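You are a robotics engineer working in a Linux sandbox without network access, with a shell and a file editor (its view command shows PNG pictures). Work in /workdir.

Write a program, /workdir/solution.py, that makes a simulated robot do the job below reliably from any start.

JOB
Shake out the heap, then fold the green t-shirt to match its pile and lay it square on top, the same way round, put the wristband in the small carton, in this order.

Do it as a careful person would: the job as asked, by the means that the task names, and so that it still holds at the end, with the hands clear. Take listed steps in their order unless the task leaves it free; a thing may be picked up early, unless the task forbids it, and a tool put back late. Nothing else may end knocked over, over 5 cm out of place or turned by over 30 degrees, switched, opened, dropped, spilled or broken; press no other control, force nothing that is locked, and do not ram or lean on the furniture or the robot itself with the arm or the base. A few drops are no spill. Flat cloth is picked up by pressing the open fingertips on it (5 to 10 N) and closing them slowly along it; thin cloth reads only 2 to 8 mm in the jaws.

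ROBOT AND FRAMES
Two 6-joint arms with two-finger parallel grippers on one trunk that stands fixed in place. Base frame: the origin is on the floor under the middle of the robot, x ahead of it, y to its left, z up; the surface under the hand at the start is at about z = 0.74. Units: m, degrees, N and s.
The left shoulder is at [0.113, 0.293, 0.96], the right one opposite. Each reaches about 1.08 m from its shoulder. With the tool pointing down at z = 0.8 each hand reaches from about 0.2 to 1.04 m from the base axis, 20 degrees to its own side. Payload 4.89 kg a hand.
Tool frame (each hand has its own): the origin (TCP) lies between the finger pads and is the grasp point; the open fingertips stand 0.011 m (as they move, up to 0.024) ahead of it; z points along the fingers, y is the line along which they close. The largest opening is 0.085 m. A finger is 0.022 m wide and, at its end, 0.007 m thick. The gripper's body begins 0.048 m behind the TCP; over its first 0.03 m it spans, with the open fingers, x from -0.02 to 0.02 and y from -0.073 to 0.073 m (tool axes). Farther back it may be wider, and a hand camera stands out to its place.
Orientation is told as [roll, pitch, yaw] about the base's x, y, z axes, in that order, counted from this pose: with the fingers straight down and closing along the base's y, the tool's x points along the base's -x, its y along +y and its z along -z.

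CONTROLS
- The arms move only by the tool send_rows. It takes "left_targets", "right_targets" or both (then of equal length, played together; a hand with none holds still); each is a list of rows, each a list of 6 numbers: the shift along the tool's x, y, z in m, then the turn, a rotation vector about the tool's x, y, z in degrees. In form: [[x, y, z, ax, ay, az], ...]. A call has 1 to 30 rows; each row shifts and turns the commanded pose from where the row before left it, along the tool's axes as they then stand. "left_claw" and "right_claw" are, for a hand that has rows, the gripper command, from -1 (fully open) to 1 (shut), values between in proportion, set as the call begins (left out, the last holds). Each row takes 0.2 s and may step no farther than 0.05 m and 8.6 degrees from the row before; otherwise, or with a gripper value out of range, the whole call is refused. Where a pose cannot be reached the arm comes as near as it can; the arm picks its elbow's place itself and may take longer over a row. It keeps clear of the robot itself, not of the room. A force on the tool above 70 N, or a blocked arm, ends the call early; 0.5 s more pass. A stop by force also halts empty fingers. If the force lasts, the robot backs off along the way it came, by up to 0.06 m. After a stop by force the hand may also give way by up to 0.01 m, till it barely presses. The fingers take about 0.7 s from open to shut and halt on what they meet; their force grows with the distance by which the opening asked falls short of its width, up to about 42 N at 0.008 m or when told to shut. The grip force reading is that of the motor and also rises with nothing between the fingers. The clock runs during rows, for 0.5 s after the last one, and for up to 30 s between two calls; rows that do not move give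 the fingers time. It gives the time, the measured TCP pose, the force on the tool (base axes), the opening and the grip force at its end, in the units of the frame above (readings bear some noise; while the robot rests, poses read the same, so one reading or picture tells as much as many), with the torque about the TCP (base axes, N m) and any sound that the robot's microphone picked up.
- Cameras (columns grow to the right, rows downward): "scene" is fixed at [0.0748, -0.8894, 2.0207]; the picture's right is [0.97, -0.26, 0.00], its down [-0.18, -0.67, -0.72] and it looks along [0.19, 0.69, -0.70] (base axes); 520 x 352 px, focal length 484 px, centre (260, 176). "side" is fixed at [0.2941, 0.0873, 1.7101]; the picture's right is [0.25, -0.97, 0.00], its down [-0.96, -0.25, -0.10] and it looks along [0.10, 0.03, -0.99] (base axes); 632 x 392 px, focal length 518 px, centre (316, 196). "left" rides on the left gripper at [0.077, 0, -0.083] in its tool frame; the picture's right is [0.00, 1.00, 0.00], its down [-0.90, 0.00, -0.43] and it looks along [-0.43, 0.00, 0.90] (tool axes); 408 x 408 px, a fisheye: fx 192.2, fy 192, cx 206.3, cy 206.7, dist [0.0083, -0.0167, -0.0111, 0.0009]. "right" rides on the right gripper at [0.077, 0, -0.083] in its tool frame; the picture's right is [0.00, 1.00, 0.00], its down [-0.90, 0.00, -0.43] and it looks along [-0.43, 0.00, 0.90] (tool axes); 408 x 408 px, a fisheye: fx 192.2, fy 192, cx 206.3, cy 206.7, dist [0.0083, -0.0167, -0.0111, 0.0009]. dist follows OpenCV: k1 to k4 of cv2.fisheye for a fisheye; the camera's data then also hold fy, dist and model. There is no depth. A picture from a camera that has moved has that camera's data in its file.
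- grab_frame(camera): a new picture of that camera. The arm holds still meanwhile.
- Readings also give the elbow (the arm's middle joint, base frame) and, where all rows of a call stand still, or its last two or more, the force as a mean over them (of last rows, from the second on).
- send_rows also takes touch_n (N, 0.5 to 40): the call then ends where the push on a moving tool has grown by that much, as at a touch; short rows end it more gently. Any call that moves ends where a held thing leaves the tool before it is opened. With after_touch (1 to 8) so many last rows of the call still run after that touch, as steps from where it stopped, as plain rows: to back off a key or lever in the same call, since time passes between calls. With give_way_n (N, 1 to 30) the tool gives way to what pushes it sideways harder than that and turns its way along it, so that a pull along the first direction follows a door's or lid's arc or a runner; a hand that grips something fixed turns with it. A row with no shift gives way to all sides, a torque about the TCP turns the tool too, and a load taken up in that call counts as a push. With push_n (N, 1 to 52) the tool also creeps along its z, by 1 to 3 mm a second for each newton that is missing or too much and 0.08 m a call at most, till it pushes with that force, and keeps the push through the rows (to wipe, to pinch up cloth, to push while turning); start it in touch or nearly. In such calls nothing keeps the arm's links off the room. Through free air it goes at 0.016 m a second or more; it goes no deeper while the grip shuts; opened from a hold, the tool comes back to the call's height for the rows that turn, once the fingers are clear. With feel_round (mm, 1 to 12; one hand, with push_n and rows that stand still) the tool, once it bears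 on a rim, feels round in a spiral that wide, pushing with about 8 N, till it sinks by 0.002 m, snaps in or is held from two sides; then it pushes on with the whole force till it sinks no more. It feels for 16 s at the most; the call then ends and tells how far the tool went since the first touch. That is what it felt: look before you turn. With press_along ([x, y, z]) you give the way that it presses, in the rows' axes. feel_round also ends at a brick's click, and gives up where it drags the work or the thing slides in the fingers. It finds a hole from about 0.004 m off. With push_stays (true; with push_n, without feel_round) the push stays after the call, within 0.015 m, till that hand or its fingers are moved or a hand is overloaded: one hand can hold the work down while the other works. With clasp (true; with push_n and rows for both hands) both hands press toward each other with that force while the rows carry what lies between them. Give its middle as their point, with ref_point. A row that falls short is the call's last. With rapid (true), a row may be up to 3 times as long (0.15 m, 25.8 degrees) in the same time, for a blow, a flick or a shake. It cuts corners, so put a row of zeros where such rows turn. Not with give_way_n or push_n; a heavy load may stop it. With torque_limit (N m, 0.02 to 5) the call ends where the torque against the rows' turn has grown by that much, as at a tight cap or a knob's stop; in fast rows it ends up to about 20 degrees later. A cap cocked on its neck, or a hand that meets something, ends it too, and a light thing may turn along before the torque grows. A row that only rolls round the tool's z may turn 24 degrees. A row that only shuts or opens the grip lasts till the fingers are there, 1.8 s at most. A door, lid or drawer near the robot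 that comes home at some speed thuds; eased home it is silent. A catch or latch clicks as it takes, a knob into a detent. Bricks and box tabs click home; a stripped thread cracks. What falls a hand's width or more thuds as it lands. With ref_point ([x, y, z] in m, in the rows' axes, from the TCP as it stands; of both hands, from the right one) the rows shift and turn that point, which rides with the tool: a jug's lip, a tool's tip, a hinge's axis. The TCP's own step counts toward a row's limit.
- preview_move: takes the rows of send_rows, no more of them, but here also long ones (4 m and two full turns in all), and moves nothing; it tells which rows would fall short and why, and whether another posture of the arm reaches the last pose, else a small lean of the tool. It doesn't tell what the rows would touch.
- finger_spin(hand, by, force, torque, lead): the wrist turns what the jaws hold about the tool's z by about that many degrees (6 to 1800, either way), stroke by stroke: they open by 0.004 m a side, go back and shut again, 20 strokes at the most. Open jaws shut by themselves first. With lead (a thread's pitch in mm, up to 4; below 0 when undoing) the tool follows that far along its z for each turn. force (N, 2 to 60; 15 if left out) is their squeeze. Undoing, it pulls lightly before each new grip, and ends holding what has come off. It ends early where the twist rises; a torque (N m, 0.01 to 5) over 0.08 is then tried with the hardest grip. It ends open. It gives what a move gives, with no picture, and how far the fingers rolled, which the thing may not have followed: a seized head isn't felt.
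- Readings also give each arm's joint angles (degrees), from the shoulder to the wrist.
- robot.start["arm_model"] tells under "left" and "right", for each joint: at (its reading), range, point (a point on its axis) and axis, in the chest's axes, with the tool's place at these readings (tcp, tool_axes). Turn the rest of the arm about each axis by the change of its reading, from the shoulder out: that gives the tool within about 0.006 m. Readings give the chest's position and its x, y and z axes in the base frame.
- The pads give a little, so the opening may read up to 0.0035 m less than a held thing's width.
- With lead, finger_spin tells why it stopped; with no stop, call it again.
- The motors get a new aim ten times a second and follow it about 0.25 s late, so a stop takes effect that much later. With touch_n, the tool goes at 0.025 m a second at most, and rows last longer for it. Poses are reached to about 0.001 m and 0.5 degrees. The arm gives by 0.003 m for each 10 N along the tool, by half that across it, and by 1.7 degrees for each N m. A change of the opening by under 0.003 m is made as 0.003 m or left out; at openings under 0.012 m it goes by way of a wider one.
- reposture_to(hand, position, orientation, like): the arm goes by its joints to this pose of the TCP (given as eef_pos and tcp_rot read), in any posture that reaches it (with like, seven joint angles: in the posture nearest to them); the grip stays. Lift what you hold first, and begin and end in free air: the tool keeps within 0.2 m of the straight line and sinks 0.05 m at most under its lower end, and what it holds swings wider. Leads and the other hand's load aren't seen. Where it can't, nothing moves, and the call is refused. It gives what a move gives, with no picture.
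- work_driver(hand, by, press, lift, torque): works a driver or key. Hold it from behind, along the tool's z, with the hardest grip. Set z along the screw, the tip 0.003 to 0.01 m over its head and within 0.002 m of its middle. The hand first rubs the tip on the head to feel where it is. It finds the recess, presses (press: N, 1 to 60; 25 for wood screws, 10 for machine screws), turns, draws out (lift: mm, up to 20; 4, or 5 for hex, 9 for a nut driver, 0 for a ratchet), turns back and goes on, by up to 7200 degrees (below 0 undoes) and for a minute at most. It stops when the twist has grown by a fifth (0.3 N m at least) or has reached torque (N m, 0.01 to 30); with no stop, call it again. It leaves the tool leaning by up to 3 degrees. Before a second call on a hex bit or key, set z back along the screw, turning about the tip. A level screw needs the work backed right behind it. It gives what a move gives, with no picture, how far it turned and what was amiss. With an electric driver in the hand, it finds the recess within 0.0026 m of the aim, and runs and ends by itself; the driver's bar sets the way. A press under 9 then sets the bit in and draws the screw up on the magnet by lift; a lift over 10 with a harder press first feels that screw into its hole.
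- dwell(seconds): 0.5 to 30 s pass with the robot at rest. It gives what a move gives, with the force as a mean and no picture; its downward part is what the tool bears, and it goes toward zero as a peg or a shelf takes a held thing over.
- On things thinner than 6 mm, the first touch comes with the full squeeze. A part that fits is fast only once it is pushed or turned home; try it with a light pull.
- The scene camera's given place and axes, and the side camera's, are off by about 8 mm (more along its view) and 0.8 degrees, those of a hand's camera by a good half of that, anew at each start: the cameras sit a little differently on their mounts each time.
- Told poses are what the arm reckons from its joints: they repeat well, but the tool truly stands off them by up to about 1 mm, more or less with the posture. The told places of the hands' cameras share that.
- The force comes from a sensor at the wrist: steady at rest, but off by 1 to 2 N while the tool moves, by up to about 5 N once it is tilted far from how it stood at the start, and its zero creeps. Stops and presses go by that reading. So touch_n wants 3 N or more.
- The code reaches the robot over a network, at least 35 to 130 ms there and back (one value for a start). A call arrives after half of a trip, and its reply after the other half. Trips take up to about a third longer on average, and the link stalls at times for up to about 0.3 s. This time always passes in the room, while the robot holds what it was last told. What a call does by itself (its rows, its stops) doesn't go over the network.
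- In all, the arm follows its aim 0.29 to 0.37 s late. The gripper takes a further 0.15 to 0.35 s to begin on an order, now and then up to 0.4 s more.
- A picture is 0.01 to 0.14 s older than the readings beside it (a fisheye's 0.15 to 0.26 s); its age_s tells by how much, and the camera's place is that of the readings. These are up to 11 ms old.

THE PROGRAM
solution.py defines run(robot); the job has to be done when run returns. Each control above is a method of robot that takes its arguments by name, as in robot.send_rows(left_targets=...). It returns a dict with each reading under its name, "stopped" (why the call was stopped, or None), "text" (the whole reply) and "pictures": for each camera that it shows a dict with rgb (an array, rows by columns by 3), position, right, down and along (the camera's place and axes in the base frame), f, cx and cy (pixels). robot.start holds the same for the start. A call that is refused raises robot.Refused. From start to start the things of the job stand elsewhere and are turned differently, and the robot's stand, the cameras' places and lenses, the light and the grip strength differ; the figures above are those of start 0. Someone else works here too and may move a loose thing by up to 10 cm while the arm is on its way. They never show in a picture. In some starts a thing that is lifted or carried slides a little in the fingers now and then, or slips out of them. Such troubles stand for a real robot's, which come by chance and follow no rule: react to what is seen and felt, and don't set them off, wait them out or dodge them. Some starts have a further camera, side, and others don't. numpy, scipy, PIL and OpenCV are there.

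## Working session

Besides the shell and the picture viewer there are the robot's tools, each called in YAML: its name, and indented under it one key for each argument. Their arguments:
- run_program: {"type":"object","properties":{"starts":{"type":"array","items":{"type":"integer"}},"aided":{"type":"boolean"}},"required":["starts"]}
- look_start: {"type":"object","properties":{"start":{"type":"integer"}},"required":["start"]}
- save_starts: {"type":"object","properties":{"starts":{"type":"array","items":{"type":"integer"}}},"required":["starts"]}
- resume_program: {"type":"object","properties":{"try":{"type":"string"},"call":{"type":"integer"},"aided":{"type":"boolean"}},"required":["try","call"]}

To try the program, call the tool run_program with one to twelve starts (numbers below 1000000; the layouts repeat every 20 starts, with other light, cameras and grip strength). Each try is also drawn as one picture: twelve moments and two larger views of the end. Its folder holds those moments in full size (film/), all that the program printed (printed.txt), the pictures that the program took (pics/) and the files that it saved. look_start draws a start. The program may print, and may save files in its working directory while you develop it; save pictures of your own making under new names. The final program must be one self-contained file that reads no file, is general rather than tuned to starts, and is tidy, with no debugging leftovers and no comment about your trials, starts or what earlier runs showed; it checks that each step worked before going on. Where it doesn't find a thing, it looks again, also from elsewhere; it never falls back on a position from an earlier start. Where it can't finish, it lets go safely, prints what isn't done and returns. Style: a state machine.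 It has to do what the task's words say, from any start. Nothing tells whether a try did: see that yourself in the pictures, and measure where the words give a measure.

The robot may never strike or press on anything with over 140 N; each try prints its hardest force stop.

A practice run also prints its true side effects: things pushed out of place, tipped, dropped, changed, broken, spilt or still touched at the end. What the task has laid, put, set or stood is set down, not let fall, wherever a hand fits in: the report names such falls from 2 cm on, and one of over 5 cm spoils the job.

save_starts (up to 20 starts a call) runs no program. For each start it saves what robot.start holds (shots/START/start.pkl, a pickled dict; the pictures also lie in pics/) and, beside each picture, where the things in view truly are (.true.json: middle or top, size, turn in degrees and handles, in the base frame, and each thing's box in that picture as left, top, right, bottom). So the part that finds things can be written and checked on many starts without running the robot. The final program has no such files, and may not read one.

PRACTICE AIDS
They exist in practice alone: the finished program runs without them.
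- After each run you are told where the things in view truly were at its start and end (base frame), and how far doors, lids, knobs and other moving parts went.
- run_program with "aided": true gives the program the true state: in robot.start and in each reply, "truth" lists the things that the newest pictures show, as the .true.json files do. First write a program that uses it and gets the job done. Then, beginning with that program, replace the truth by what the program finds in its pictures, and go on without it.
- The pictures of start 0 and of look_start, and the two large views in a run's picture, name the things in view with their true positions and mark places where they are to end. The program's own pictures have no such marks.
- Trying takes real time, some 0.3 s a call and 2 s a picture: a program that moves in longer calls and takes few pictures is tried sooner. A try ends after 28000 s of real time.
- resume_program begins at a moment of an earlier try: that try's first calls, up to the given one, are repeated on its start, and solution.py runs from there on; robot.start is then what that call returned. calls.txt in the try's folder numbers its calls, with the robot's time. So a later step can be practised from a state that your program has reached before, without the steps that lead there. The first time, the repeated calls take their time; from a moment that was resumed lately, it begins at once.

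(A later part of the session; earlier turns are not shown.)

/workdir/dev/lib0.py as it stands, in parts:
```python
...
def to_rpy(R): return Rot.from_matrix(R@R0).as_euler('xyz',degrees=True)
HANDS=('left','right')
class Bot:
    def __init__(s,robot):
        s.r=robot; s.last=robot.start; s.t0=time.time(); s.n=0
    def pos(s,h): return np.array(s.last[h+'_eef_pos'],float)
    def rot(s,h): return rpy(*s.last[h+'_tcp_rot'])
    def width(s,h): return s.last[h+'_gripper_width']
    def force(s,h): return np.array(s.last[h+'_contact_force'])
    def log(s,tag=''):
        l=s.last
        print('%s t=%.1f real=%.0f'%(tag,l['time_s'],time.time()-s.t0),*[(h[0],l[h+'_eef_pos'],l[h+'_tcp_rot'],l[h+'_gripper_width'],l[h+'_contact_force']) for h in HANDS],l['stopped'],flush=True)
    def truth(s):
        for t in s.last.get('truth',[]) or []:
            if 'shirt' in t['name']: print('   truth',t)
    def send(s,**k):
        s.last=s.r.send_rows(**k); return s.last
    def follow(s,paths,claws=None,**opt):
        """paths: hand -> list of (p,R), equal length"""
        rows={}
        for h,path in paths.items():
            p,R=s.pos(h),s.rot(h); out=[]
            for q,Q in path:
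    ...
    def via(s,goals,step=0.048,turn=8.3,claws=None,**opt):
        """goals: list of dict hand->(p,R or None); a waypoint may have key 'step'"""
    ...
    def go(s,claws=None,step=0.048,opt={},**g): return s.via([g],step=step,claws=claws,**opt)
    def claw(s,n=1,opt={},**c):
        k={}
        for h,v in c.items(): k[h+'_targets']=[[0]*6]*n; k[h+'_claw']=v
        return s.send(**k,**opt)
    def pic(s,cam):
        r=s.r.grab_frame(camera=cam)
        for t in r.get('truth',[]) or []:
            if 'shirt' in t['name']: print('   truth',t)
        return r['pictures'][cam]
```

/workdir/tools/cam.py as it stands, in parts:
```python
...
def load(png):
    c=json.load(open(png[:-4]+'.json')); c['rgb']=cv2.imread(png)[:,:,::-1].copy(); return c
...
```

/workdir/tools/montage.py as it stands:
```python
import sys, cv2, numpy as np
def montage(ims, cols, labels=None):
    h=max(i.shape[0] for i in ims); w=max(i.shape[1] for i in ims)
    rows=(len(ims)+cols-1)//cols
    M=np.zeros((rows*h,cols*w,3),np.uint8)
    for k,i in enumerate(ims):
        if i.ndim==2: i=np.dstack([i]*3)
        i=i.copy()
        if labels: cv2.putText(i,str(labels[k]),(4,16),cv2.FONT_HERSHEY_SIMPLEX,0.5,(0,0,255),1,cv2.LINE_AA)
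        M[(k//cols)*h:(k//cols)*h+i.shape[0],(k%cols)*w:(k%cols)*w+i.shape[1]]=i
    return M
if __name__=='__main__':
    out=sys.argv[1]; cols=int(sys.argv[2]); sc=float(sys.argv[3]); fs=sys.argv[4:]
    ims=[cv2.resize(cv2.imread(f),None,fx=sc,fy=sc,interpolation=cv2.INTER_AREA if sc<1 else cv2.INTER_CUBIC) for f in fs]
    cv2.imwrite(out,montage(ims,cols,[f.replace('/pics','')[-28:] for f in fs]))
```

run_program:
  starts: [0,3,6,7]
  aided: true

```text
start 0: the program ran to its end; ended at 39 s after 29 calls; force stops 0; side effects: club tee is still touched; picture: runs/003_start0/film.png
truly, at the start (base frame, m): green t-shirt middle [0.455, -0.018, 0.777], its own corners (two of the hem, then the upper outer ends) [[0.443, 0.05, 0.742], [0.473, 0.005, 0.742], [0.465, -0.129, 0.741], [0.392, -0.004, 0.745]], the middle of its top edge [0.448, -0.052, 0.797], 16% lying open; wristband middle [0.353, 0.311, 0.765], turned -90.0 degrees; band carton top [0.466, 0.366, 0.744], turned -90.0 degrees; small carton middle [0.466, 0.366, 0.765], turned -90.0 degrees
truly, at the end (base frame, m): green t-shirt middle [0.584, -0.041, 1.045], its own corners (two of the hem, then the upper outer ends) [[0.593, -0.055, 0.805], [0.557, -0.031, 0.963], [0.568, -0.037, 1.325], [0.531, 0.013, 0.841]], the middle of its top edge [0.538, -0.095, 1.084], 10% lying open; wristband middle [0.353, 0.311, 0.765], turned -90.0 degrees; band carton top [0.466, 0.366, 0.744], turned -90.0 degrees; small carton middle [0.466, 0.366, 0.765], turned -90.0 degrees
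6], 0.0046, [1.0, 2.3, 11.3]) None
up t=32.6 real=56 ('l', [0.4998, 0.2997, 1.0998], [0.0, 0.0, 0.0], 0.0851, [-1.2, 0.9, -0.1]) ('r', [0.5521, -0.0941, 1.3537], [-0.7, 0.1, 0.0], 0.0046, [-0.1, -0.9, -1.1]) None
   truth {'name': 'green t-shirt', 'centre': [0.573, -0.077, 1.056], 'corners': [[0.493, -0.119, 1.137], [0.594, -0.157, 0.884], [0.683, -0.054, 0.892], [0.542, 0.025, 0.856]], 'top_z': 1.35, 'own_corners': [[0.601, -0.079, 0.818], [0.55, -0.06, 0.976], [0.552, -0.095, 1.335], [0.534, 0.013, 0.86]], 'lies_open': 0.11, 'neck': [0.517, -0.123, 1.088]}
   truth {'name': 'green t-shirt', 'centre': [0.571, -0.077, 1.056], 'corners': [[0.488, -0.113, 1.139], [0.584, -0.153, 0.891], [0.675, -0.062, 0.89], [0.551, 0.026, 0.856]], 'top_z': 1.35, 'own_corners': [[0.588, -0.075, 0.818], [0.548, -0.057, 0.977], [0.552, -0.095, 1.335], [0.542, 0.015, 0.86]], 'lies_open': 0.1, 'neck': [0.513, -0.119, 1.089]}
shake t=35.9 real=73 ('l', [0.4999, 0.2998, 1.0998], [0.0, 0.0, 0.0], 0.0851, [-0.7, 0.9, 0.7]) ('r', [0.5501, -0.1002, 1.3601], [-0.7, 0.2, 0.0], 0.0046, [0.4, -0.9, -2.2]) None
   truth {'name': 'green t-shirt', 'centre': [0.57, -0.095, 1.061], 'corners': [[0.495, -0.139, 1.145], [0.587, -0.179, 0.954], [0.665, -0.063, 0.895], [0.524, -0.021, 0.854]], 'top_z': 1.357, 'own_corners': [[0.583, -0.099, 0.822], [0.543, -0.085, 0.979], [0.55, -0.1, 1.342], [0.52, -0.035, 0.859]], 'lies_open': 0.1, 'neck': [0.523, -0.151, 1.098]}
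laid t=37.2 real=79 ('l', [0.4997, 0.2998, 1.0998], [0.0, 0.0, 0.0], 0.0851, [-0.6, 0.9, 1.2]) ('r', [0.568, -0.0368, 1.3438], [-0.7, 0.1, 0.0], 0.0046, [0.0, -1.1, -1.5]) None
 t=38.7 real=86 ('l', [0.5499, 0.149, 1.0996], [0.2, 0.1, 0.0], 0.0851, [-0.5, 0.4, 0.8]) ('r', [0.568, -0.0367, 1.344], [-0.7, 0.1, 0.0], 0.0046, [-0.4, -0.7, -1.3]) None
   truth {'name': 'green t-shirt', 'centre': [0.586, -0.034, 1.045], 'corners': [[0.511, -0.076, 1.129], [0.597, -0.119, 0.938], [0.682, -0.01, 0.877], [0.54, 0.041, 0.837]], 'top_z': 1.34, 'own_corners': [[0.597, -0.041, 0.805], [0.559, -0.021, 0.963], [0.568, -0.037, 1.325], [0.536, 0.027, 0.842]], 'lies_open': 0.1, 'neck': [0.538, -0.088, 1.083]}
   truth {'name': 'green t-shirt', 'centre': [0.584, -0.039, 1.045], 'corners': [[0.511, -0.079, 1.13], [0.598, -0.125, 0.94], [0.679, -0.02, 0.876], [0.536, 0.031, 0.837]], 'top_z': 1.34, 'own_corners': [[0.594, -0.052, 0.805], [0.557, -0.029, 0.963], [0.568, -0.037, 1.325], [0.532, 0.017, 0.842]], 'lies_open': 0.1, 'neck': [0.538, -0.093, 1.084]}

start 3: the program ran to its end; ended at 40 s after 29 calls; force stops 0; side effects: club tee is still touched; picture: runs/003_start3/film.png
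truly, at the start (base frame, m): green t-shirt middle [0.475, -0.042, 0.777], its own corners (two of the hem, then the upper outer ends) [[0.487, -0.11, 0.742], [0.457, -0.065, 0.742], [0.465, 0.069, 0.741], [0.538, -0.056, 0.745]], the middle of its top edge [0.482, -0.008, 0.797], 16% lying open; wristband middle [0.331, 0.339, 0.765], turned -94.0 degrees; band carton top [0.493, 0.296, 0.744], turned -70.0 degrees; small carton middle [0.493, 0.296, 0.765], turned -70.0 degrees
truly, at the end (base frame, m): green t-shirt middle [0.555, -0.022, 1.041], its own corners (two of the hem, then the upper outer ends) [[0.51, 0.0, 0.806], [0.531, -0.022, 0.957], [0.57, -0.027, 1.315], [0.605, -0.061, 0.841]], the middle of its top edge [0.607, 0.037, 1.082], 10% lying open; wristband middle [0.331, 0.339, 0.765], turned -94.0 degrees; band carton top [0.493, 0.296, 0.744], turned -70.0 degrees; small carton middle [0.493, 0.296, 0.765], turned -70.0 degrees
5.1], 0.0041, [-0.6, -2.3, 12.4]) None
up t=33.8 real=65 ('l', [0.5005, 0.2998, 1.1004], [0.0, 0.0, 0.0], 0.0853, [0.3, -0.9, -0.8]) ('r', [0.55, -0.1018, 1.3546], [0.4, 0.1, 0.3], 0.0041, [-0.2, 0.1, -0.6]) None
   truth {'name': 'green t-shirt', 'centre': [0.533, -0.108, 1.055], 'corners': [[0.458, -0.188, 0.89], [0.591, -0.161, 0.855], [0.597, -0.035, 1.041], [0.491, -0.041, 0.903]], 'top_z': 1.352, 'own_corners': [[0.489, -0.101, 0.822], [0.509, -0.113, 0.97], [0.55, -0.101, 1.328], [0.587, -0.154, 0.858]], 'lies_open': 0.11, 'neck': [0.589, -0.047, 1.093]}
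   truth {'name': 'green t-shirt', 'centre': [0.533, -0.108, 1.055], 'corners': [[0.456, -0.185, 0.89], [0.589, -0.16, 0.855], [0.595, -0.034, 1.04], [0.493, -0.039, 0.904]], 'top_z': 1.352, 'own_corners': [[0.488, -0.099, 0.821], [0.509, -0.112, 0.97], [0.55, -0.101, 1.329], [0.585, -0.154, 0.857]], 'lies_open': 0.11, 'neck': [0.587, -0.047, 1.092]}
shake t=36.8 real=83 ('l', [0.5004, 0.3, 1.1005], [0.0, 0.0, 0.0], 0.0853, [0.5, -0.3, -0.3]) ('r', [0.5504, -0.0994, 1.3599], [0.3, 0.2, 0.3], 0.0041, [0.1, -0.3, -0.5]) None
   truth {'name': 'green t-shirt', 'centre': [0.534, -0.102, 1.06], 'corners': [[0.488, -0.038, 0.902], [0.468, -0.18, 0.893], [0.59, -0.154, 0.859], [0.591, -0.028, 1.045]], 'top_z': 1.357, 'own_corners': [[0.488, -0.087, 0.825], [0.51, -0.105, 0.976], [0.551, -0.098, 1.334], [0.586, -0.148, 0.862]], 'lies_open': 0.1, 'neck': [0.582, -0.04, 1.098]}
laid t=38.0 real=88 ('l', [0.5005, 0.2999, 1.1004], [0.0, 0.0, 0.0], 0.0853, [0.2, 0.4, -0.6]) ('r', [0.5703, -0.0272, 1.3409], [0.4, 0.1, 0.3], 0.0041, [0.7, -0.8, -0.3]) None
 t=40.4 real=98 ('l', [0.5498, 0.1502, 1.0997], [0.0, 0.0, 0.0], 0.0853, [1.0, 0.6, -0.5]) ('r', [0.5702, -0.0275, 1.3412], [0.4, 0.0, 0.3], 0.0041, [0.0, -0.5, -0.2]) None
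   truth {'name': 'green t-shirt', 'centre': [0.555, -0.025, 1.041], 'corners': [[0.49, -0.1, 0.872], [0.608, -0.071, 0.839], [0.615, 0.049, 1.029], [0.513, 0.049, 0.892]], 'top_z': 1.338, 'own_corners': [[0.509, -0.005, 0.806], [0.53, -0.025, 0.957], [0.57, -0.027, 1.315], [0.605, -0.065, 0.842]], 'lies_open': 0.11, 'neck': [0.607, 0.035, 1.081]}
   truth {'name': 'green t-shirt', 'centre': [0.555, -0.023, 1.041], 'corners': [[0.492, -0.098, 0.872], [0.609, -0.069, 0.839], [0.615, 0.05, 1.029], [0.513, 0.051, 0.892]], 'top_z': 1.338, 'own_corners': [[0.51, -0.002, 0.806], [0.531, -0.023, 0.957], [0.57, -0.027, 1.315], [0.605, -0.062, 0.841]], 'lies_open': 0.1, 'neck': [0.607, 0.036, 1.082]}

start 6: the program ran to its end; ended at 42 s after 29 calls; force stops 0; side effects: club tee is still touched; picture: runs/003_start6/film.png
truly, at the start (base frame, m): green t-shirt middle [0.456, -0.04, 0.775], its own corners (two of the hem, then the upper outer ends) [[0.537, -0.045, 0.742], [0.461, -0.063, 0.741], [0.439, 0.058, 0.741], [0.517, -0.113, 0.743]], the middle of its top edge [0.365, 0.013, 0.741], 17% lying open; wristband middle [0.317, 0.339, 0.765], turned -106.0 degrees; band carton top [0.454, 0.364, 0.744], turned -90.0 degrees; small carton middle [0.454, 0.364, 0.765], turned -90.0 degrees
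truly, at the end (base frame, m): green t-shirt middle [0.551, -0.033, 1.159], its own corners (two of the hem, then the upper outer ends) [[0.622, 0.038, 1.161], [0.574, 0.034, 1.187], [0.567, -0.007, 1.318], [0.607, -0.08, 0.92]], the middle of its top edge [0.575, 0.011, 1.054], 10% lying open; wristband middle [0.317, 0.339, 0.765], turned -106.0 degrees; band carton top [0.454, 0.364, 0.744], turned -90.0 degrees; small carton middle [0.454, 0.364, 0.765], turned -90.0 degrees
, [0.0, -0.8, 21.1]) None
up t=35.4 real=71 ('l', [0.5004, 0.3001, 1.1004], [0.0, 0.0, 0.0], 0.0851, [0.7, 0.1, -0.2]) ('r', [0.5512, -0.0991, 1.3512], [0.0, 0.5, 0.3], 0.0036, [-0.8, -0.2, -1.4]) None
   truth {'name': 'green t-shirt', 'centre': [0.529, -0.106, 1.171], 'corners': [[0.474, -0.057, 1.006], [0.474, -0.167, 1.226], [0.622, -0.162, 1.023], [0.599, -0.027, 1.174]], 'top_z': 1.345, 'own_corners': [[0.599, -0.027, 1.174], [0.551, -0.032, 1.2], [0.548, -0.078, 1.329], [0.589, -0.151, 0.932]], 'lies_open': 0.11, 'neck': [0.54, -0.054, 1.065]}
   truth {'name': 'green t-shirt', 'centre': [0.528, -0.105, 1.171], 'corners': [[0.469, -0.055, 1.007], [0.472, -0.167, 1.227], [0.619, -0.159, 1.022], [0.597, -0.026, 1.176]], 'top_z': 1.345, 'own_corners': [[0.597, -0.026, 1.176], [0.55, -0.032, 1.2], [0.548, -0.078, 1.329], [0.585, -0.147, 0.931]], 'lies_open': 0.11, 'neck': [0.536, -0.053, 1.065]}
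shake t=38.6 real=87 ('l', [0.5002, 0.3003, 1.1005], [0.0, 0.0, 0.0], 0.0851, [0.3, 0.0, 0.2]) ('r', [0.5499, -0.1004, 1.3602], [0.0, 0.4, -0.1], 0.0036, [-0.5, -0.3, -0.7]) None
   truth {'name': 'green t-shirt', 'centre': [0.529, -0.107, 1.179], 'corners': [[0.479, -0.057, 1.014], [0.472, -0.167, 1.235], [0.623, -0.163, 1.032], [0.597, -0.028, 1.183]], 'top_z': 1.354, 'own_corners': [[0.597, -0.028, 1.183], [0.551, -0.034, 1.208], [0.547, -0.079, 1.338], [0.59, -0.155, 0.941]], 'lies_open': 0.11, 'neck': [0.544, -0.057, 1.074]}
laid t=40.0 real=94 ('l', [0.5003, 0.3004, 1.1004], [0.0, 0.0, 0.0], 0.0851, [0.3, 0.3, -0.5]) ('r', [0.5698, -0.0277, 1.3405], [0.2, 0.1, -0.1], 0.0036, [-0.2, 0.0, -0.3]) None
 t=41.5 real=101 ('l', [0.5497, 0.1492, 1.0999], [0.2, 0.1, 0.0], 0.0851, [0.2, 0.8, 0.2]) ('r', [0.5696, -0.028, 1.3406], [0.1, 0.1, -0.1], 0.0036, [-0.4, 0.1, -0.8]) None
   truth {'name': 'green t-shirt', 'centre': [0.552, -0.037, 1.159], 'corners': [[0.492, -0.007, 1.109], [0.487, -0.09, 1.189], [0.644, -0.098, 1.014], [0.618, 0.039, 1.16]], 'top_z': 1.333, 'own_corners': [[0.618, 0.039, 1.16], [0.572, 0.032, 1.186], [0.567, -0.007, 1.317], [0.613, -0.092, 0.922]], 'lies_open': 0.11, 'neck': [0.577, 0.007, 1.054]}
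   truth {'name': 'green t-shirt', 'centre': [0.551, -0.034, 1.159], 'corners': [[0.505, 0.014, 0.998], [0.485, -0.086, 1.214], [0.638, -0.095, 1.012], [0.621, 0.038, 1.161]], 'top_z': 1.333, 'own_corners': [[0.621, 0.038, 1.161], [0.574, 0.033, 1.187], [0.567, -0.007, 1.318], [0.609, -0.084, 0.92]], 'lies_open': 0.1, 'neck': [0.576, 0.01, 1.054]}

start 7: the program ran to its end; ended at 43 s after 29 calls; force stops 0; side effects: club tee is still touched; picture: runs/003_start7/film.png
truly, at the start (base frame, m): green t-shirt middle [0.474, -0.02, 0.775], its own corners (two of the hem, then the upper outer ends) [[0.393, -0.015, 0.742], [0.469, 0.003, 0.741], [0.491, -0.118, 0.741], [0.413, 0.053, 0.743]], the middle of its top edge [0.565, -0.073, 0.741], 17% lying open; wristband middle [0.341, 0.287, 0.765], turned -93.0 degrees; band carton top [0.465, 0.31, 0.744], turned -95.0 degrees; small carton middle [0.465, 0.31, 0.765], turned -95.0 degrees
truly, at the end (base frame, m): green t-shirt middle [0.593, -0.033, 1.163], its own corners (two of the hem, then the upper outer ends) [[0.51, -0.068, 1.138], [0.548, -0.103, 1.198], [0.571, -0.059, 1.321], [0.534, -0.007, 0.921]], the middle of its top edge [0.582, -0.087, 1.063], 10% lying open; wristband middle [0.341, 0.287, 0.765], turned -93.0 degrees; band carton top [0.465, 0.31, 0.744], turned -95.0 degrees; small carton middle [0.465, 0.31, 0.765], turned -95.0 degrees
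], 0.006, [0.5, 3.8, 21.0]) None
up t=36.4 real=103 ('l', [0.4996, 0.3, 1.0997], [0.0, 0.0, 0.0], 0.0852, [0.1, 0.0, -0.9]) ('r', [0.5525, -0.0922, 1.3506], [-0.8, 0.5, -0.3], 0.0039, [0.4, -0.6, -1.6]) None
   truth {'name': 'green t-shirt', 'centre': [0.574, -0.089, 1.17], 'corners': [[0.473, -0.053, 1.02], [0.511, -0.157, 1.169], [0.626, -0.145, 1.01], [0.637, -0.037, 1.232]], 'top_z': 1.346, 'own_corners': [[0.493, -0.126, 1.146], [0.53, -0.157, 1.207], [0.556, -0.113, 1.328], [0.509, -0.056, 0.93]], 'lies_open': 0.11, 'neck': [0.563, -0.149, 1.072]}
   truth {'name': 'green t-shirt', 'centre': [0.572, -0.089, 1.17], 'corners': [[0.467, -0.054, 1.022], [0.511, -0.158, 1.17], [0.611, -0.162, 1.039], [0.635, -0.036, 1.231]], 'top_z': 1.346, 'own_corners': [[0.492, -0.127, 1.147], [0.53, -0.157, 1.207], [0.556, -0.113, 1.328], [0.502, -0.055, 0.931]], 'lies_open': 0.11, 'neck': [0.561, -0.15, 1.073]}
shake t=39.7 real=121 ('l', [0.4996, 0.2999, 1.0997], [0.0, 0.0, 0.0], 0.0852, [0.1, 0.3, -0.6]) ('r', [0.55, -0.1, 1.3601], [-0.8, 0.5, -0.3], 0.0039, [-0.1, 0.6, -1.4]) None
   truth {'name': 'green t-shirt', 'centre': [0.569, -0.094, 1.18], 'corners': [[0.464, -0.068, 1.032], [0.509, -0.164, 1.178], [0.621, -0.143, 1.018], [0.62, -0.032, 1.225]], 'top_z': 1.356, 'own_corners': [[0.49, -0.133, 1.156], [0.528, -0.163, 1.215], [0.553, -0.121, 1.337], [0.497, -0.065, 0.941]], 'lies_open': 0.1, 'neck': [0.559, -0.15, 1.081]}
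laid t=41.0 real=128 ('l', [0.4994, 0.3, 1.0999], [0.0, 0.0, 0.0], 0.0852, [0.1, -0.4, -0.6]) ('r', [0.5669, -0.0378, 1.3435], [-0.7, 0.4, -0.3], 0.0039, [-0.1, 0.2, -2.1]) None
 t=42.6 real=134 ('l', [0.5497, 0.1493, 1.0997], [0.2, 0.1, 0.0], 0.0852, [-0.3, 0.4, -0.5]) ('r', [0.5669, -0.0383, 1.3438], [-0.7, 0.4, -0.3], 0.0039, [-0.2, 0.1, -1.8]) None
   truth {'name': 'green t-shirt', 'centre': [0.593, -0.035, 1.163], 'corners': [[0.496, -0.012, 1.011], [0.524, -0.1, 1.162], [0.659, -0.065, 1.013], [0.641, 0.03, 1.195]], 'top_z': 1.34, 'own_corners': [[0.509, -0.068, 1.138], [0.546, -0.103, 1.199], [0.571, -0.059, 1.321], [0.534, -0.011, 0.921]], 'lies_open': 0.1, 'neck': [0.581, -0.09, 1.064]}
   truth {'name': 'green t-shirt', 'centre': [0.593, -0.033, 1.163], 'corners': [[0.497, -0.011, 1.011], [0.525, -0.1, 1.161], [0.66, -0.061, 1.013], [0.64, 0.031, 1.195]], 'top_z': 1.34, 'own_corners': [[0.51, -0.068, 1.138], [0.547, -0.103, 1.198], [0.571, -0.059, 1.321], [0.535, -0.009, 0.921]], 'lies_open': 0.1, 'neck': [0.582, -0.088, 1.063]}
```

```bash
cd /workdir; ls runs
```

```text
002_start0
003_start0
003_start3
003_start6
003_start7
```

```bash
cd /workdir; grep -v truth runs/003_start0/printed.txt | cut -c1-260 | sed -E "s/\('l'[^)]*\)//" | head -14; ls runs/003_start0/pics | grep png; python3 tools/montage.py tmp/a.png 4 1.1 $(for s in 0 6; do ls runs/003_start$s/pics/*.png | tail -n 6 | grep -v scene| grep -v side; done)
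```

```text
{'name': 'green t-shirt', 'centre': [0.455, -0.018, 0.777], 'corners': [[0.358, -0.019, 0.806], [0.477, -0.143, 0.75], [0.562, -0.016, 0.743], [0.435, 0.081, 0.754]], 'top_z': 0.859, 'own_corners': [[0.443, 0.05, 0.742], [0.473, 0.005, 0.742], [0.465, -0.129, 
above t=2.1 real=1  ('r', [0.7, -0.2502, 0.7752], [0.1, 0.0, 0.0], 0.0851, [0.0, -0.1, 0.1]) None
touch 0.085 t=5.3 real=3  ('r', [0.7003, -0.2498, 0.7511], [0.0, 0.0, 0.0], 0.0851, [0.8, -0.5, 0.9]) stopped in row 8 (right hand): the force on the tool changed by as much as was asked
touch 0.060 t=9.4 real=6  ('r', [0.7002, -0.2499, 0.7589], [0.0, -0.1, 0.0], 0.0605, [0.6, -0.3, 0.1]) stopped in row 6 (right hand): the force on the tool changed by as much as was aske
touch 0.040 t=13.5 real=8  ('r', [0.7001, -0.25, 0.7628], [0.0, 0.0, 0.0], 0.0403, [0.4, -0.3, 0.2]) stopped in row 5 (right hand): the force on the tool changed by as much as was asked;
touch 0.020 t=17.3 real=10  ('r', [0.7001, -0.2501, 0.7645], [0.0, 0.0, 0.0], 0.0203, [0.6, -0.2, 1.1]) stopped in row 5 (right hand): the force on the tool changed by as much as was ask
touch 0.000 t=21.2 real=12  ('r', [0.6999, -0.2498, 0.7641], [0.0, -0.1, 0.0], 0.0, [0.3, 0.1, 0.1]) stopped in row 5 (right hand): the force on the tool changed by as much as was asked;
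corner 2 [ 0.465 -0.129  0.741] 5.147884824136312
over t=24.9 real=14  ('r', [0.4643, -0.1174, 0.9203], [-0.3, -0.1, 5.0], 0.0451, [0.3, -0.5, -0.3]) None
down t=26.7 real=19  ('r', [0.4636, -0.1162, 0.7647], [0.6, 0.1, 5.6], 0.0455, [-0.5, -0.4, 8.7]) None
shut t=29.3 real=36  ('r', [0.464, -0.1157, 0.7672], [0.8, -0.2, 5.6], 0.0046, [1.0, 2.3, 11.3]) None
up t=32.6 real=56  ('r', [0.5521, -0.0941, 1.3537], [-0.7, 0.1, 0.0], 0.0046, [-0.1, -0.9, -1.1]) None
shake t=35.9 real=73  ('r', [0.5501, -0.1002, 1.3601], [-0.7, 0.2, 0.0], 0.0046, [0.4, -0.9, -2.2]) None
laid t=37.2 real=79  ('r', [0.568, -0.0368, 1.3438], [-0.7, 0.1, 0.0], 0.0046, [0.0, -1.1, -1.5]) None
000_left.png
000_right.png
000_scene.png
000_side.png
024_right.png
028_left.png
029_scene.png
031_left.png
035_left.png
036_side.png
```

View /workdir/tmp/a.png

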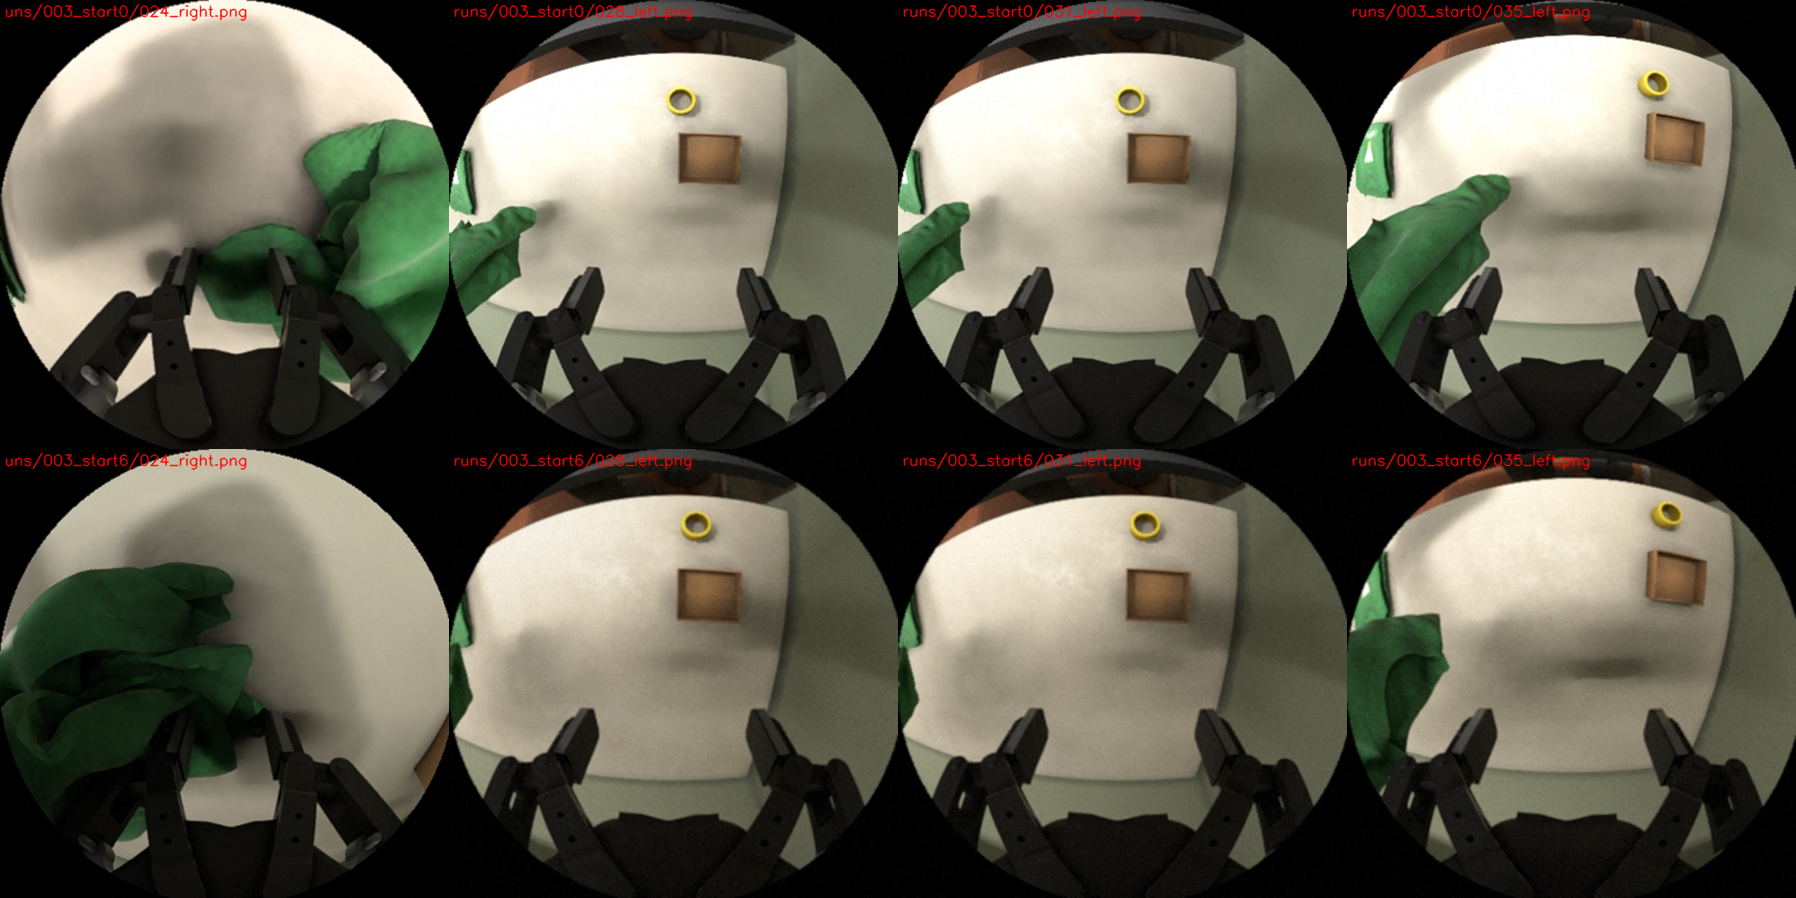

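```bash
cd /workdir; cat > tools/kin.py <<'E'
import numpy as np, pickle
from scipy.spatial.transform import Rotation as Rot
R0=np.diag([-1.,1.,-1.])
def rpy(r=0,p=0,y=0): return Rot.from_euler('xyz',[r,p,y],degrees=True).as_matrix()@R0
class Arm:
    def __init__(s,m,chest=(0,0,0.96)):
        j=[0,1,3,4,5,6]
        s.at=np.array(m['at'])[j]; s.rng=np.array(m['range'])[j]; s.pt=np.array(m['point'])[j]+chest; s.ax=np.array(m['axis'])[j]
        s.ax/=np.linalg.norm(s.ax,axis=1)[:,None]
        s.tcp=np.array(m['tcp'])+chest; s.R=np.array(m['tool_axes']).T
    def fk(s,q):
        R=np.eye(3); t=np.zeros(3); P=[];A=[]
        Ms=Rot.from_rotvec(s.ax*np.radians(q-s.at)[:,None]).as_matrix()
        for i in range(6):
            P.append(R@s.pt[i]+t); A.append(R@s.ax[i])
            t=t+R@(s.pt[i]-Ms[i]@s.pt[i]); R=R@Ms[i]
        return R@s.tcp+t,R@s.R,np.array(P),np.array(A)
    def ik(s,p,R,q=None):
        q=s.at.copy() if q is None else q.copy()
        for it in range(60):
            t,Q,P,A=s.fk(q)
            e=np.r_[p-t,0.3*Rot.from_matrix(R@Q.T).as_rotvec()]
            if np.linalg.norm(e)<5e-4: return q,True
            J=np.r_[np.cross(A,t-P).T,0.3*A.T]
            dq=np.degrees(J.T@np.linalg.solve(J@J.T+1e-4*np.eye(6),e)); dq*=min(1,25/np.abs(dq).max())
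            q=np.clip(q+dq,s.rng[:,0],s.rng[:,1])
        return q,False
d=pickle.load(open('/workdir/shots/0/start.pkl','rb'))
ARMS={h:Arm(d['arm_model'][h]) for h in('left','right')}
if __name__=='__main__':
    for h,R,name in [('right',rpy(),'down'),('right',rpy(0,-30,0),'pitch-30'),('right',rpy(45,0,0),'roll45'),('left',rpy(),'down')]:
        a=ARMS[h]; print(h,name)
        ys=np.arange(0.4,-0.71,-0.1); print('    ',' '.join('%5.1f'%y for y in ys))
        for x in np.arange(0.9,0.25,-0.1):
            row=[]
            for y in ys:
                q,ok=a.ik(np.array([x,y,0.76]),R); zm=0
                for z in np.arange(0.76,1.8,0.04):
                    q,ok=a.ik(np.array([x,y,z]),R,q)
                    if not ok: break
                    zm=z
                row.append('%5.2f'%zm)
            print('%.1f '%x,' '.join(row))
E
python3 tools/kin.py
```

```text
right down
       0.4   0.3   0.2   0.1   0.0  -0.1  -0.2  -0.3  -0.4  -0.5  -0.6  -0.7
0.9   0.00  0.00  0.00  0.00  0.00  0.92  1.00  1.04  1.08  1.04  1.04  0.96
0.8   0.00  0.00  0.00  0.88  1.04  1.12  1.16  1.20  1.24  1.20  1.20  1.16
0.7   0.00  0.00  0.92  1.08  1.20  1.24  1.28  1.32  1.32  1.32  1.32  1.28
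0.6   0.00  0.92  1.12  1.20  1.28  1.32  1.36  1.40  1.40  1.40  1.36  1.36
0.5   0.00  1.04  1.20  1.28  1.36  1.40  1.44  1.44  1.44  1.44  1.44  1.40
0.4   0.96  1.16  1.24  1.32  1.40  1.44  1.48  1.48  1.48  1.48  1.48  1.44
0.3   1.04  1.20  1.32  1.36  1.44  1.48  1.48  1.52  0.00  1.52  1.48  1.48
right pitch-30
       0.4   0.3   0.2   0.1   0.0  -0.1  -0.2  -0.3  -0.4  -0.5  -0.6  -0.7
0.9   0.00  0.00  0.00  1.00  1.12  1.24  1.28  1.32  1.32  1.32  1.28  1.24
0.8   0.00  0.00  1.04  1.20  1.28  1.32  1.36  1.40  1.40  1.40  1.40  1.36
0.7   0.00  1.00  1.20  1.28  1.36  1.40  1.44  1.48  1.48  1.48  1.48  1.44
0.6   0.80  1.12  1.28  1.36  1.44  1.48  1.52  1.52  1.52  1.52  1.52  1.48
0.5   1.04  1.20  1.32  1.40  1.48  1.52  1.56  1.56  1.56  1.56  1.56  1.52
0.4   1.08  1.24  1.36  1.44  1.52  1.56  1.56  1.60  0.00  0.00  1.56  1.52
0.3   1.12  1.28  1.40  1.44  1.52  1.56  1.60  0.00  0.00  0.00  0.00  1.52
right roll45
       0.4   0.3   0.2   0.1   0.0  -0.1  -0.2  -0.3  -0.4  -0.5  -0.6  -0.7
0.9   0.00  0.00  0.00  0.96  1.08  1.12  1.12  1.12  1.08  1.00  0.80  0.00
0.8   0.00  0.00  1.12  1.20  1.24  1.28  1.28  1.28  1.24  1.16  1.12  1.00
0.7   0.00  1.16  1.28  1.32  1.36  1.40  1.36  1.36  1.32  1.28  1.24  1.16
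0.6   1.16  1.28  1.36  1.44  1.44  1.44  1.44  1.44  1.40  1.36  1.32  1.24
0.5   1.28  1.36  1.44  1.48  1.52  1.52  1.52  1.48  1.44  1.40  1.36  1.32
0.4   1.32  1.44  1.48  1.52  1.56  1.56  1.52  1.52  1.48  1.44  1.40  1.36
0.3   1.40  1.48  1.52  1.56  1.60  1.56  0.00  1.52  1.52  1.48  1.44  1.40
left down
       0.4   0.3   0.2   0.1   0.0  -0.1  -0.2  -0.3  -0.4  -0.5  -0.6  -0.7
0.9   1.08  1.04  1.00  0.92  0.00  0.00  0.00  0.00  0.00  0.00  0.00  0.00
0.8   1.24  1.20  1.16  1.12  1.04  0.88  0.00  0.00  0.00  0.00  0.00  0.00
0.7   1.32  1.32  1.28  1.24  1.20  1.08  0.92  0.00  0.00  0.00  0.00  0.00
0.6   1.40  1.40  1.36  1.32  1.28  1.20  1.12  0.92  0.00  0.00  0.00  0.00
0.5   1.44  1.44  1.44  1.40  1.36  1.28  1.20  1.04  0.00  0.00  0.00  0.00
0.4   1.48  1.48  1.48  1.44  1.40  1.32  1.24  1.16  0.96  0.00  0.00  0.00
0.3   0.00  1.52  1.48  1.48  1.44  1.36  1.32  1.20  1.04  0.00  0.00  0.00
```

```bash
cd /workdir; python3 - <<'E'
s=open('dev/lib0.py').read()
s=s.replace("print('%s t=%.1f real=%.0f'%(tag,l['time_s'],time.time()-s.t0),*[(h[0],l[h+'_eef_pos'],l[h+'_tcp_rot'],l[h+'_gripper_width'],l[h+'_contact_force']) for h in HANDS],l['stopped'],flush=True)",
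"say('%s t=%.1f real=%.0f'%(tag,l['time_s'],time.time()-s.t0),*['%s %s %s w%.4f F%s'%(h[0],np.round(l[h+'_eef_pos'],3).tolist(),l[h+'_tcp_rot'],l[h+'_gripper_width'],l[h+'_contact_force']) for h in HANDS],l['stopped'] or '',[x for x in l['text'].split('\\n') if ':' not in x or 'row' in x])")
s=s.replace("HANDS=('left','right')","""HANDS=('left','right')
def say(*a):
    with open('log.txt','a') as f: print(*a,file=f)
def claw_for(w): return float(np.clip(1-2*w/0.085,-1,1))
def shirt(res):
    for t in res.get('truth',[]):
        if t['name']=='green t-shirt': return t
def project(c,P):
    d=np.asarray(P,float)-np.asarray(c['position'])
    x=d@np.asarray(c['right']); y=d@np.asarray(c['down']); z=d@np.asarray(c['along'])
    if c.get('model')=='fisheye':
        r=np.hypot(x,y)+1e-12; t=np.arctan2(r,z); k=c['dist']; t2=t*t
        td=t*(1+t2*(k[0]+t2*(k[1]+t2*(k[2]+t2*k[3]))))
        return c['cx']+c['f']*td*x/r, c['cy']+c['fy']*td*y/r, t<1.25
    return c['cx']+c['f']*x/z, c['cy']+c['f']*y/z, z>0
def ortho(c,z=0.745,x0=0.2,x1=1.05,y0=-0.6,y1=0.4,res=0.002):
    xs=np.arange(x1,x0,-res); ys=np.arange(y1,y0,-res)
    X,Y=np.meshgrid(xs,ys,indexing='ij')
    u,v,ok=project(c,np.stack([X,Y,np.full_like(X,z)],-1)); u[~ok]=-10
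    return cv2.remap(np.ascontiguousarray(c['rgb'][:,:,::-1]),u.astype('f4'),v.astype('f4'),cv2.INTER_CUBIC)
""")
i=s.index("    def pic(s,cam):")
s=s[:i]+'''    def pic(s,cam,tag=None):
        r=s.r.grab_frame(camera=cam); T=shirt(r)
        if T: s.T=T; say('   truth',T['own_corners'],T['neck'],T['lies_open'],T['top_z'])
        c=r['pictures'][cam]
        if tag:
            im=ortho(c)
            if T:
                for k,p in enumerate(T['own_corners']+[T['neck']]):
                    cv2.circle(im,(int((0.4-p[1])/0.002),int((1.05-p[0])/0.002)),3,[(0,0,255),(255,0,255),(255,0,0),(255,255,0),(0,255,255)][k],-1)
            s.n+=1; cv2.imwrite('o%02d_%s.png'%(s.n,tag),im)
        return c
'''
open('dev/lib0.py','w').write(s)
E
cat > dev/e3.py <<'E'
def yaw_for(d,lo=-90): return (np.degrees(np.arctan2(d[1],d[0]))-90-lo)%180+lo
def pinch(b,**g):
    """g: hand=(edge point, inward dir)"""
    P={h:np.array(p[:2])+0.010*np.array(d) for h,(p,d) in g.items()}; R={h:rpy(0,0,yaw_for(d)) for h,(p,d) in g.items()}
    b.via([{h:([*P[h],0.88],R[h]) for h in g},{h:([*P[h],0.78],R[h]) for h in g},dict({h:([*P[h],0.763],R[h]) for h in g},step=0.01)],claws={h:claw_for(0.045) for h in g}); b.log('down')
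    b.claw(**{h:1 for h in g}); b.log('shut')
def unit(v): v=np.array(v[:2],float); return v/np.linalg.norm(v)
LOOKL=([0.6,0.10,1.15],rpy()); PARKR=([0.55,-0.35,1.15],rpy())
def run(robot):
    b=Bot(robot); T=shirt(robot.start)
    c=np.array(T['centre']); oc=np.array(T['own_corners'])
    k=np.argmax(np.linalg.norm(oc[:,:2]-c[:2],axis=1)); p=oc[k]
    b.go(left=([0.6,0.25,1.12],rpy()))
    pinch(b,right=(p,unit(c-p)))
    b.via([dict(right=(b.pos('right')+[0,0,0.15],None)),dict(right=([0.56,0.0,1.29],rpy())),dict(n=2),dict(right=([0.68,-0.45,0.80],None))]); b.log('laid')
    b.go(left=LOOKL); b.pic('left','line')
    T=b.T; oc=np.array(T['own_corners']); k=np.argmax(oc[:,1]); p=oc[k]; say('far corner',k)
    pinch(b,left=(p,unit(np.array(T['centre'])-p)))
    L=np.linalg.norm(b.pos('left')-b.pos('right')); say('L',L)
    b.via([dict(left=(b.pos('left')+[0,0,0.15],None),right=(b.pos('right')+[0,0,0.15],None)),dict(left=([0.7,-0.05+L/2,1.15],rpy()),right=([0.7,-0.05-L/2,1.15],rpy()))]); b.log('up')
    for i in range(3):
        L+=0.015
        b.go(left=([0.7,-0.05+L/2,1.15],None),right=([0.7,-0.05-L/2,1.15],None)); b.log('stretch %.3f'%L)
        if b.force('right')[1]-b.force('left')[1]>5: break
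    b.pic('side'); b.pic('left')
    b.via([dict(left=([0.8,-0.05+L/2,1.08],None),right=([0.8,-0.05-L/2,1.08],None)),dict(left=([0.5,-0.05+L/2,0.8],None),right=([0.5,-0.05-L/2,0.8],None)),dict(left=([0.46,-0.05+L/2,0.775],None),right=([0.46,-0.05-L/2,0.775],None))]); b.log('laid2')
    b.claw(left=0,right=0)
    b.via([dict(left=(b.pos('left')+[0,0,0.15],None),right=(b.pos('right')+[0,0,0.15],None)),dict(left=LOOKL,right=PARKR)]); b.pic('left','diag');  b.pic('right','diag')
    T=b.T; oc=np.array(T['own_corners']); A,B=(oc[0],oc[1]) if oc[0][1]>oc[1][1] else (oc[1],oc[0]); c=np.array(T['centre'])
    pinch(b,left=(A,unit(c-A)),right=(B,unit(c-B)))
    L=np.linalg.norm(b.pos('left')-b.pos('right')); say('L',L)
    b.via([dict(left=(b.pos('left')+[0,0,0.15],None),right=(b.pos('right')+[0,0,0.15],None)),dict(left=([0.62,-0.03+L/2,1.25],rpy()),right=([0.62,-0.03-L/2,1.25],rpy()))]); b.log('up')
    for i in range(8):
        L+=0.015
        b.go(left=([0.62,-0.03+L/2,1.25],None),right=([0.62,-0.03-L/2,1.25],None)); b.log('stretch %.3f'%L)
        if b.force('right')[1]-b.force('left')[1]>5: break
    b.pic('side'); b.pic('left')
    b.via([dict(left=([0.8,-0.03+L/2,1.12],None),right=([0.8,-0.03-L/2,1.12],None),step=0.12),dict(n=1),dict(left=([0.45,-0.03+L/2,0.82],None),right=([0.45,-0.03-L/2,0.82],None),step=0.08),dict(left=([0.38,-0.03+L/2,0.775],None),right=([0.38,-0.03-L/2,0.775],None))],rapid=True); b.log('laid3')
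    b.claw(left=0,right=0)
    b.via([dict(left=(b.pos('left')+[0,0,0.15],None),right=(b.pos('right')+[0,0,0.15],None)),dict(left=LOOKL,right=PARKR)]); b.pic('left','hem');  b.pic('right','hem')
    b.log('end')
E
cat dev/lib0.py dev/e3.py > solution.py
```

```text
(no output)
```

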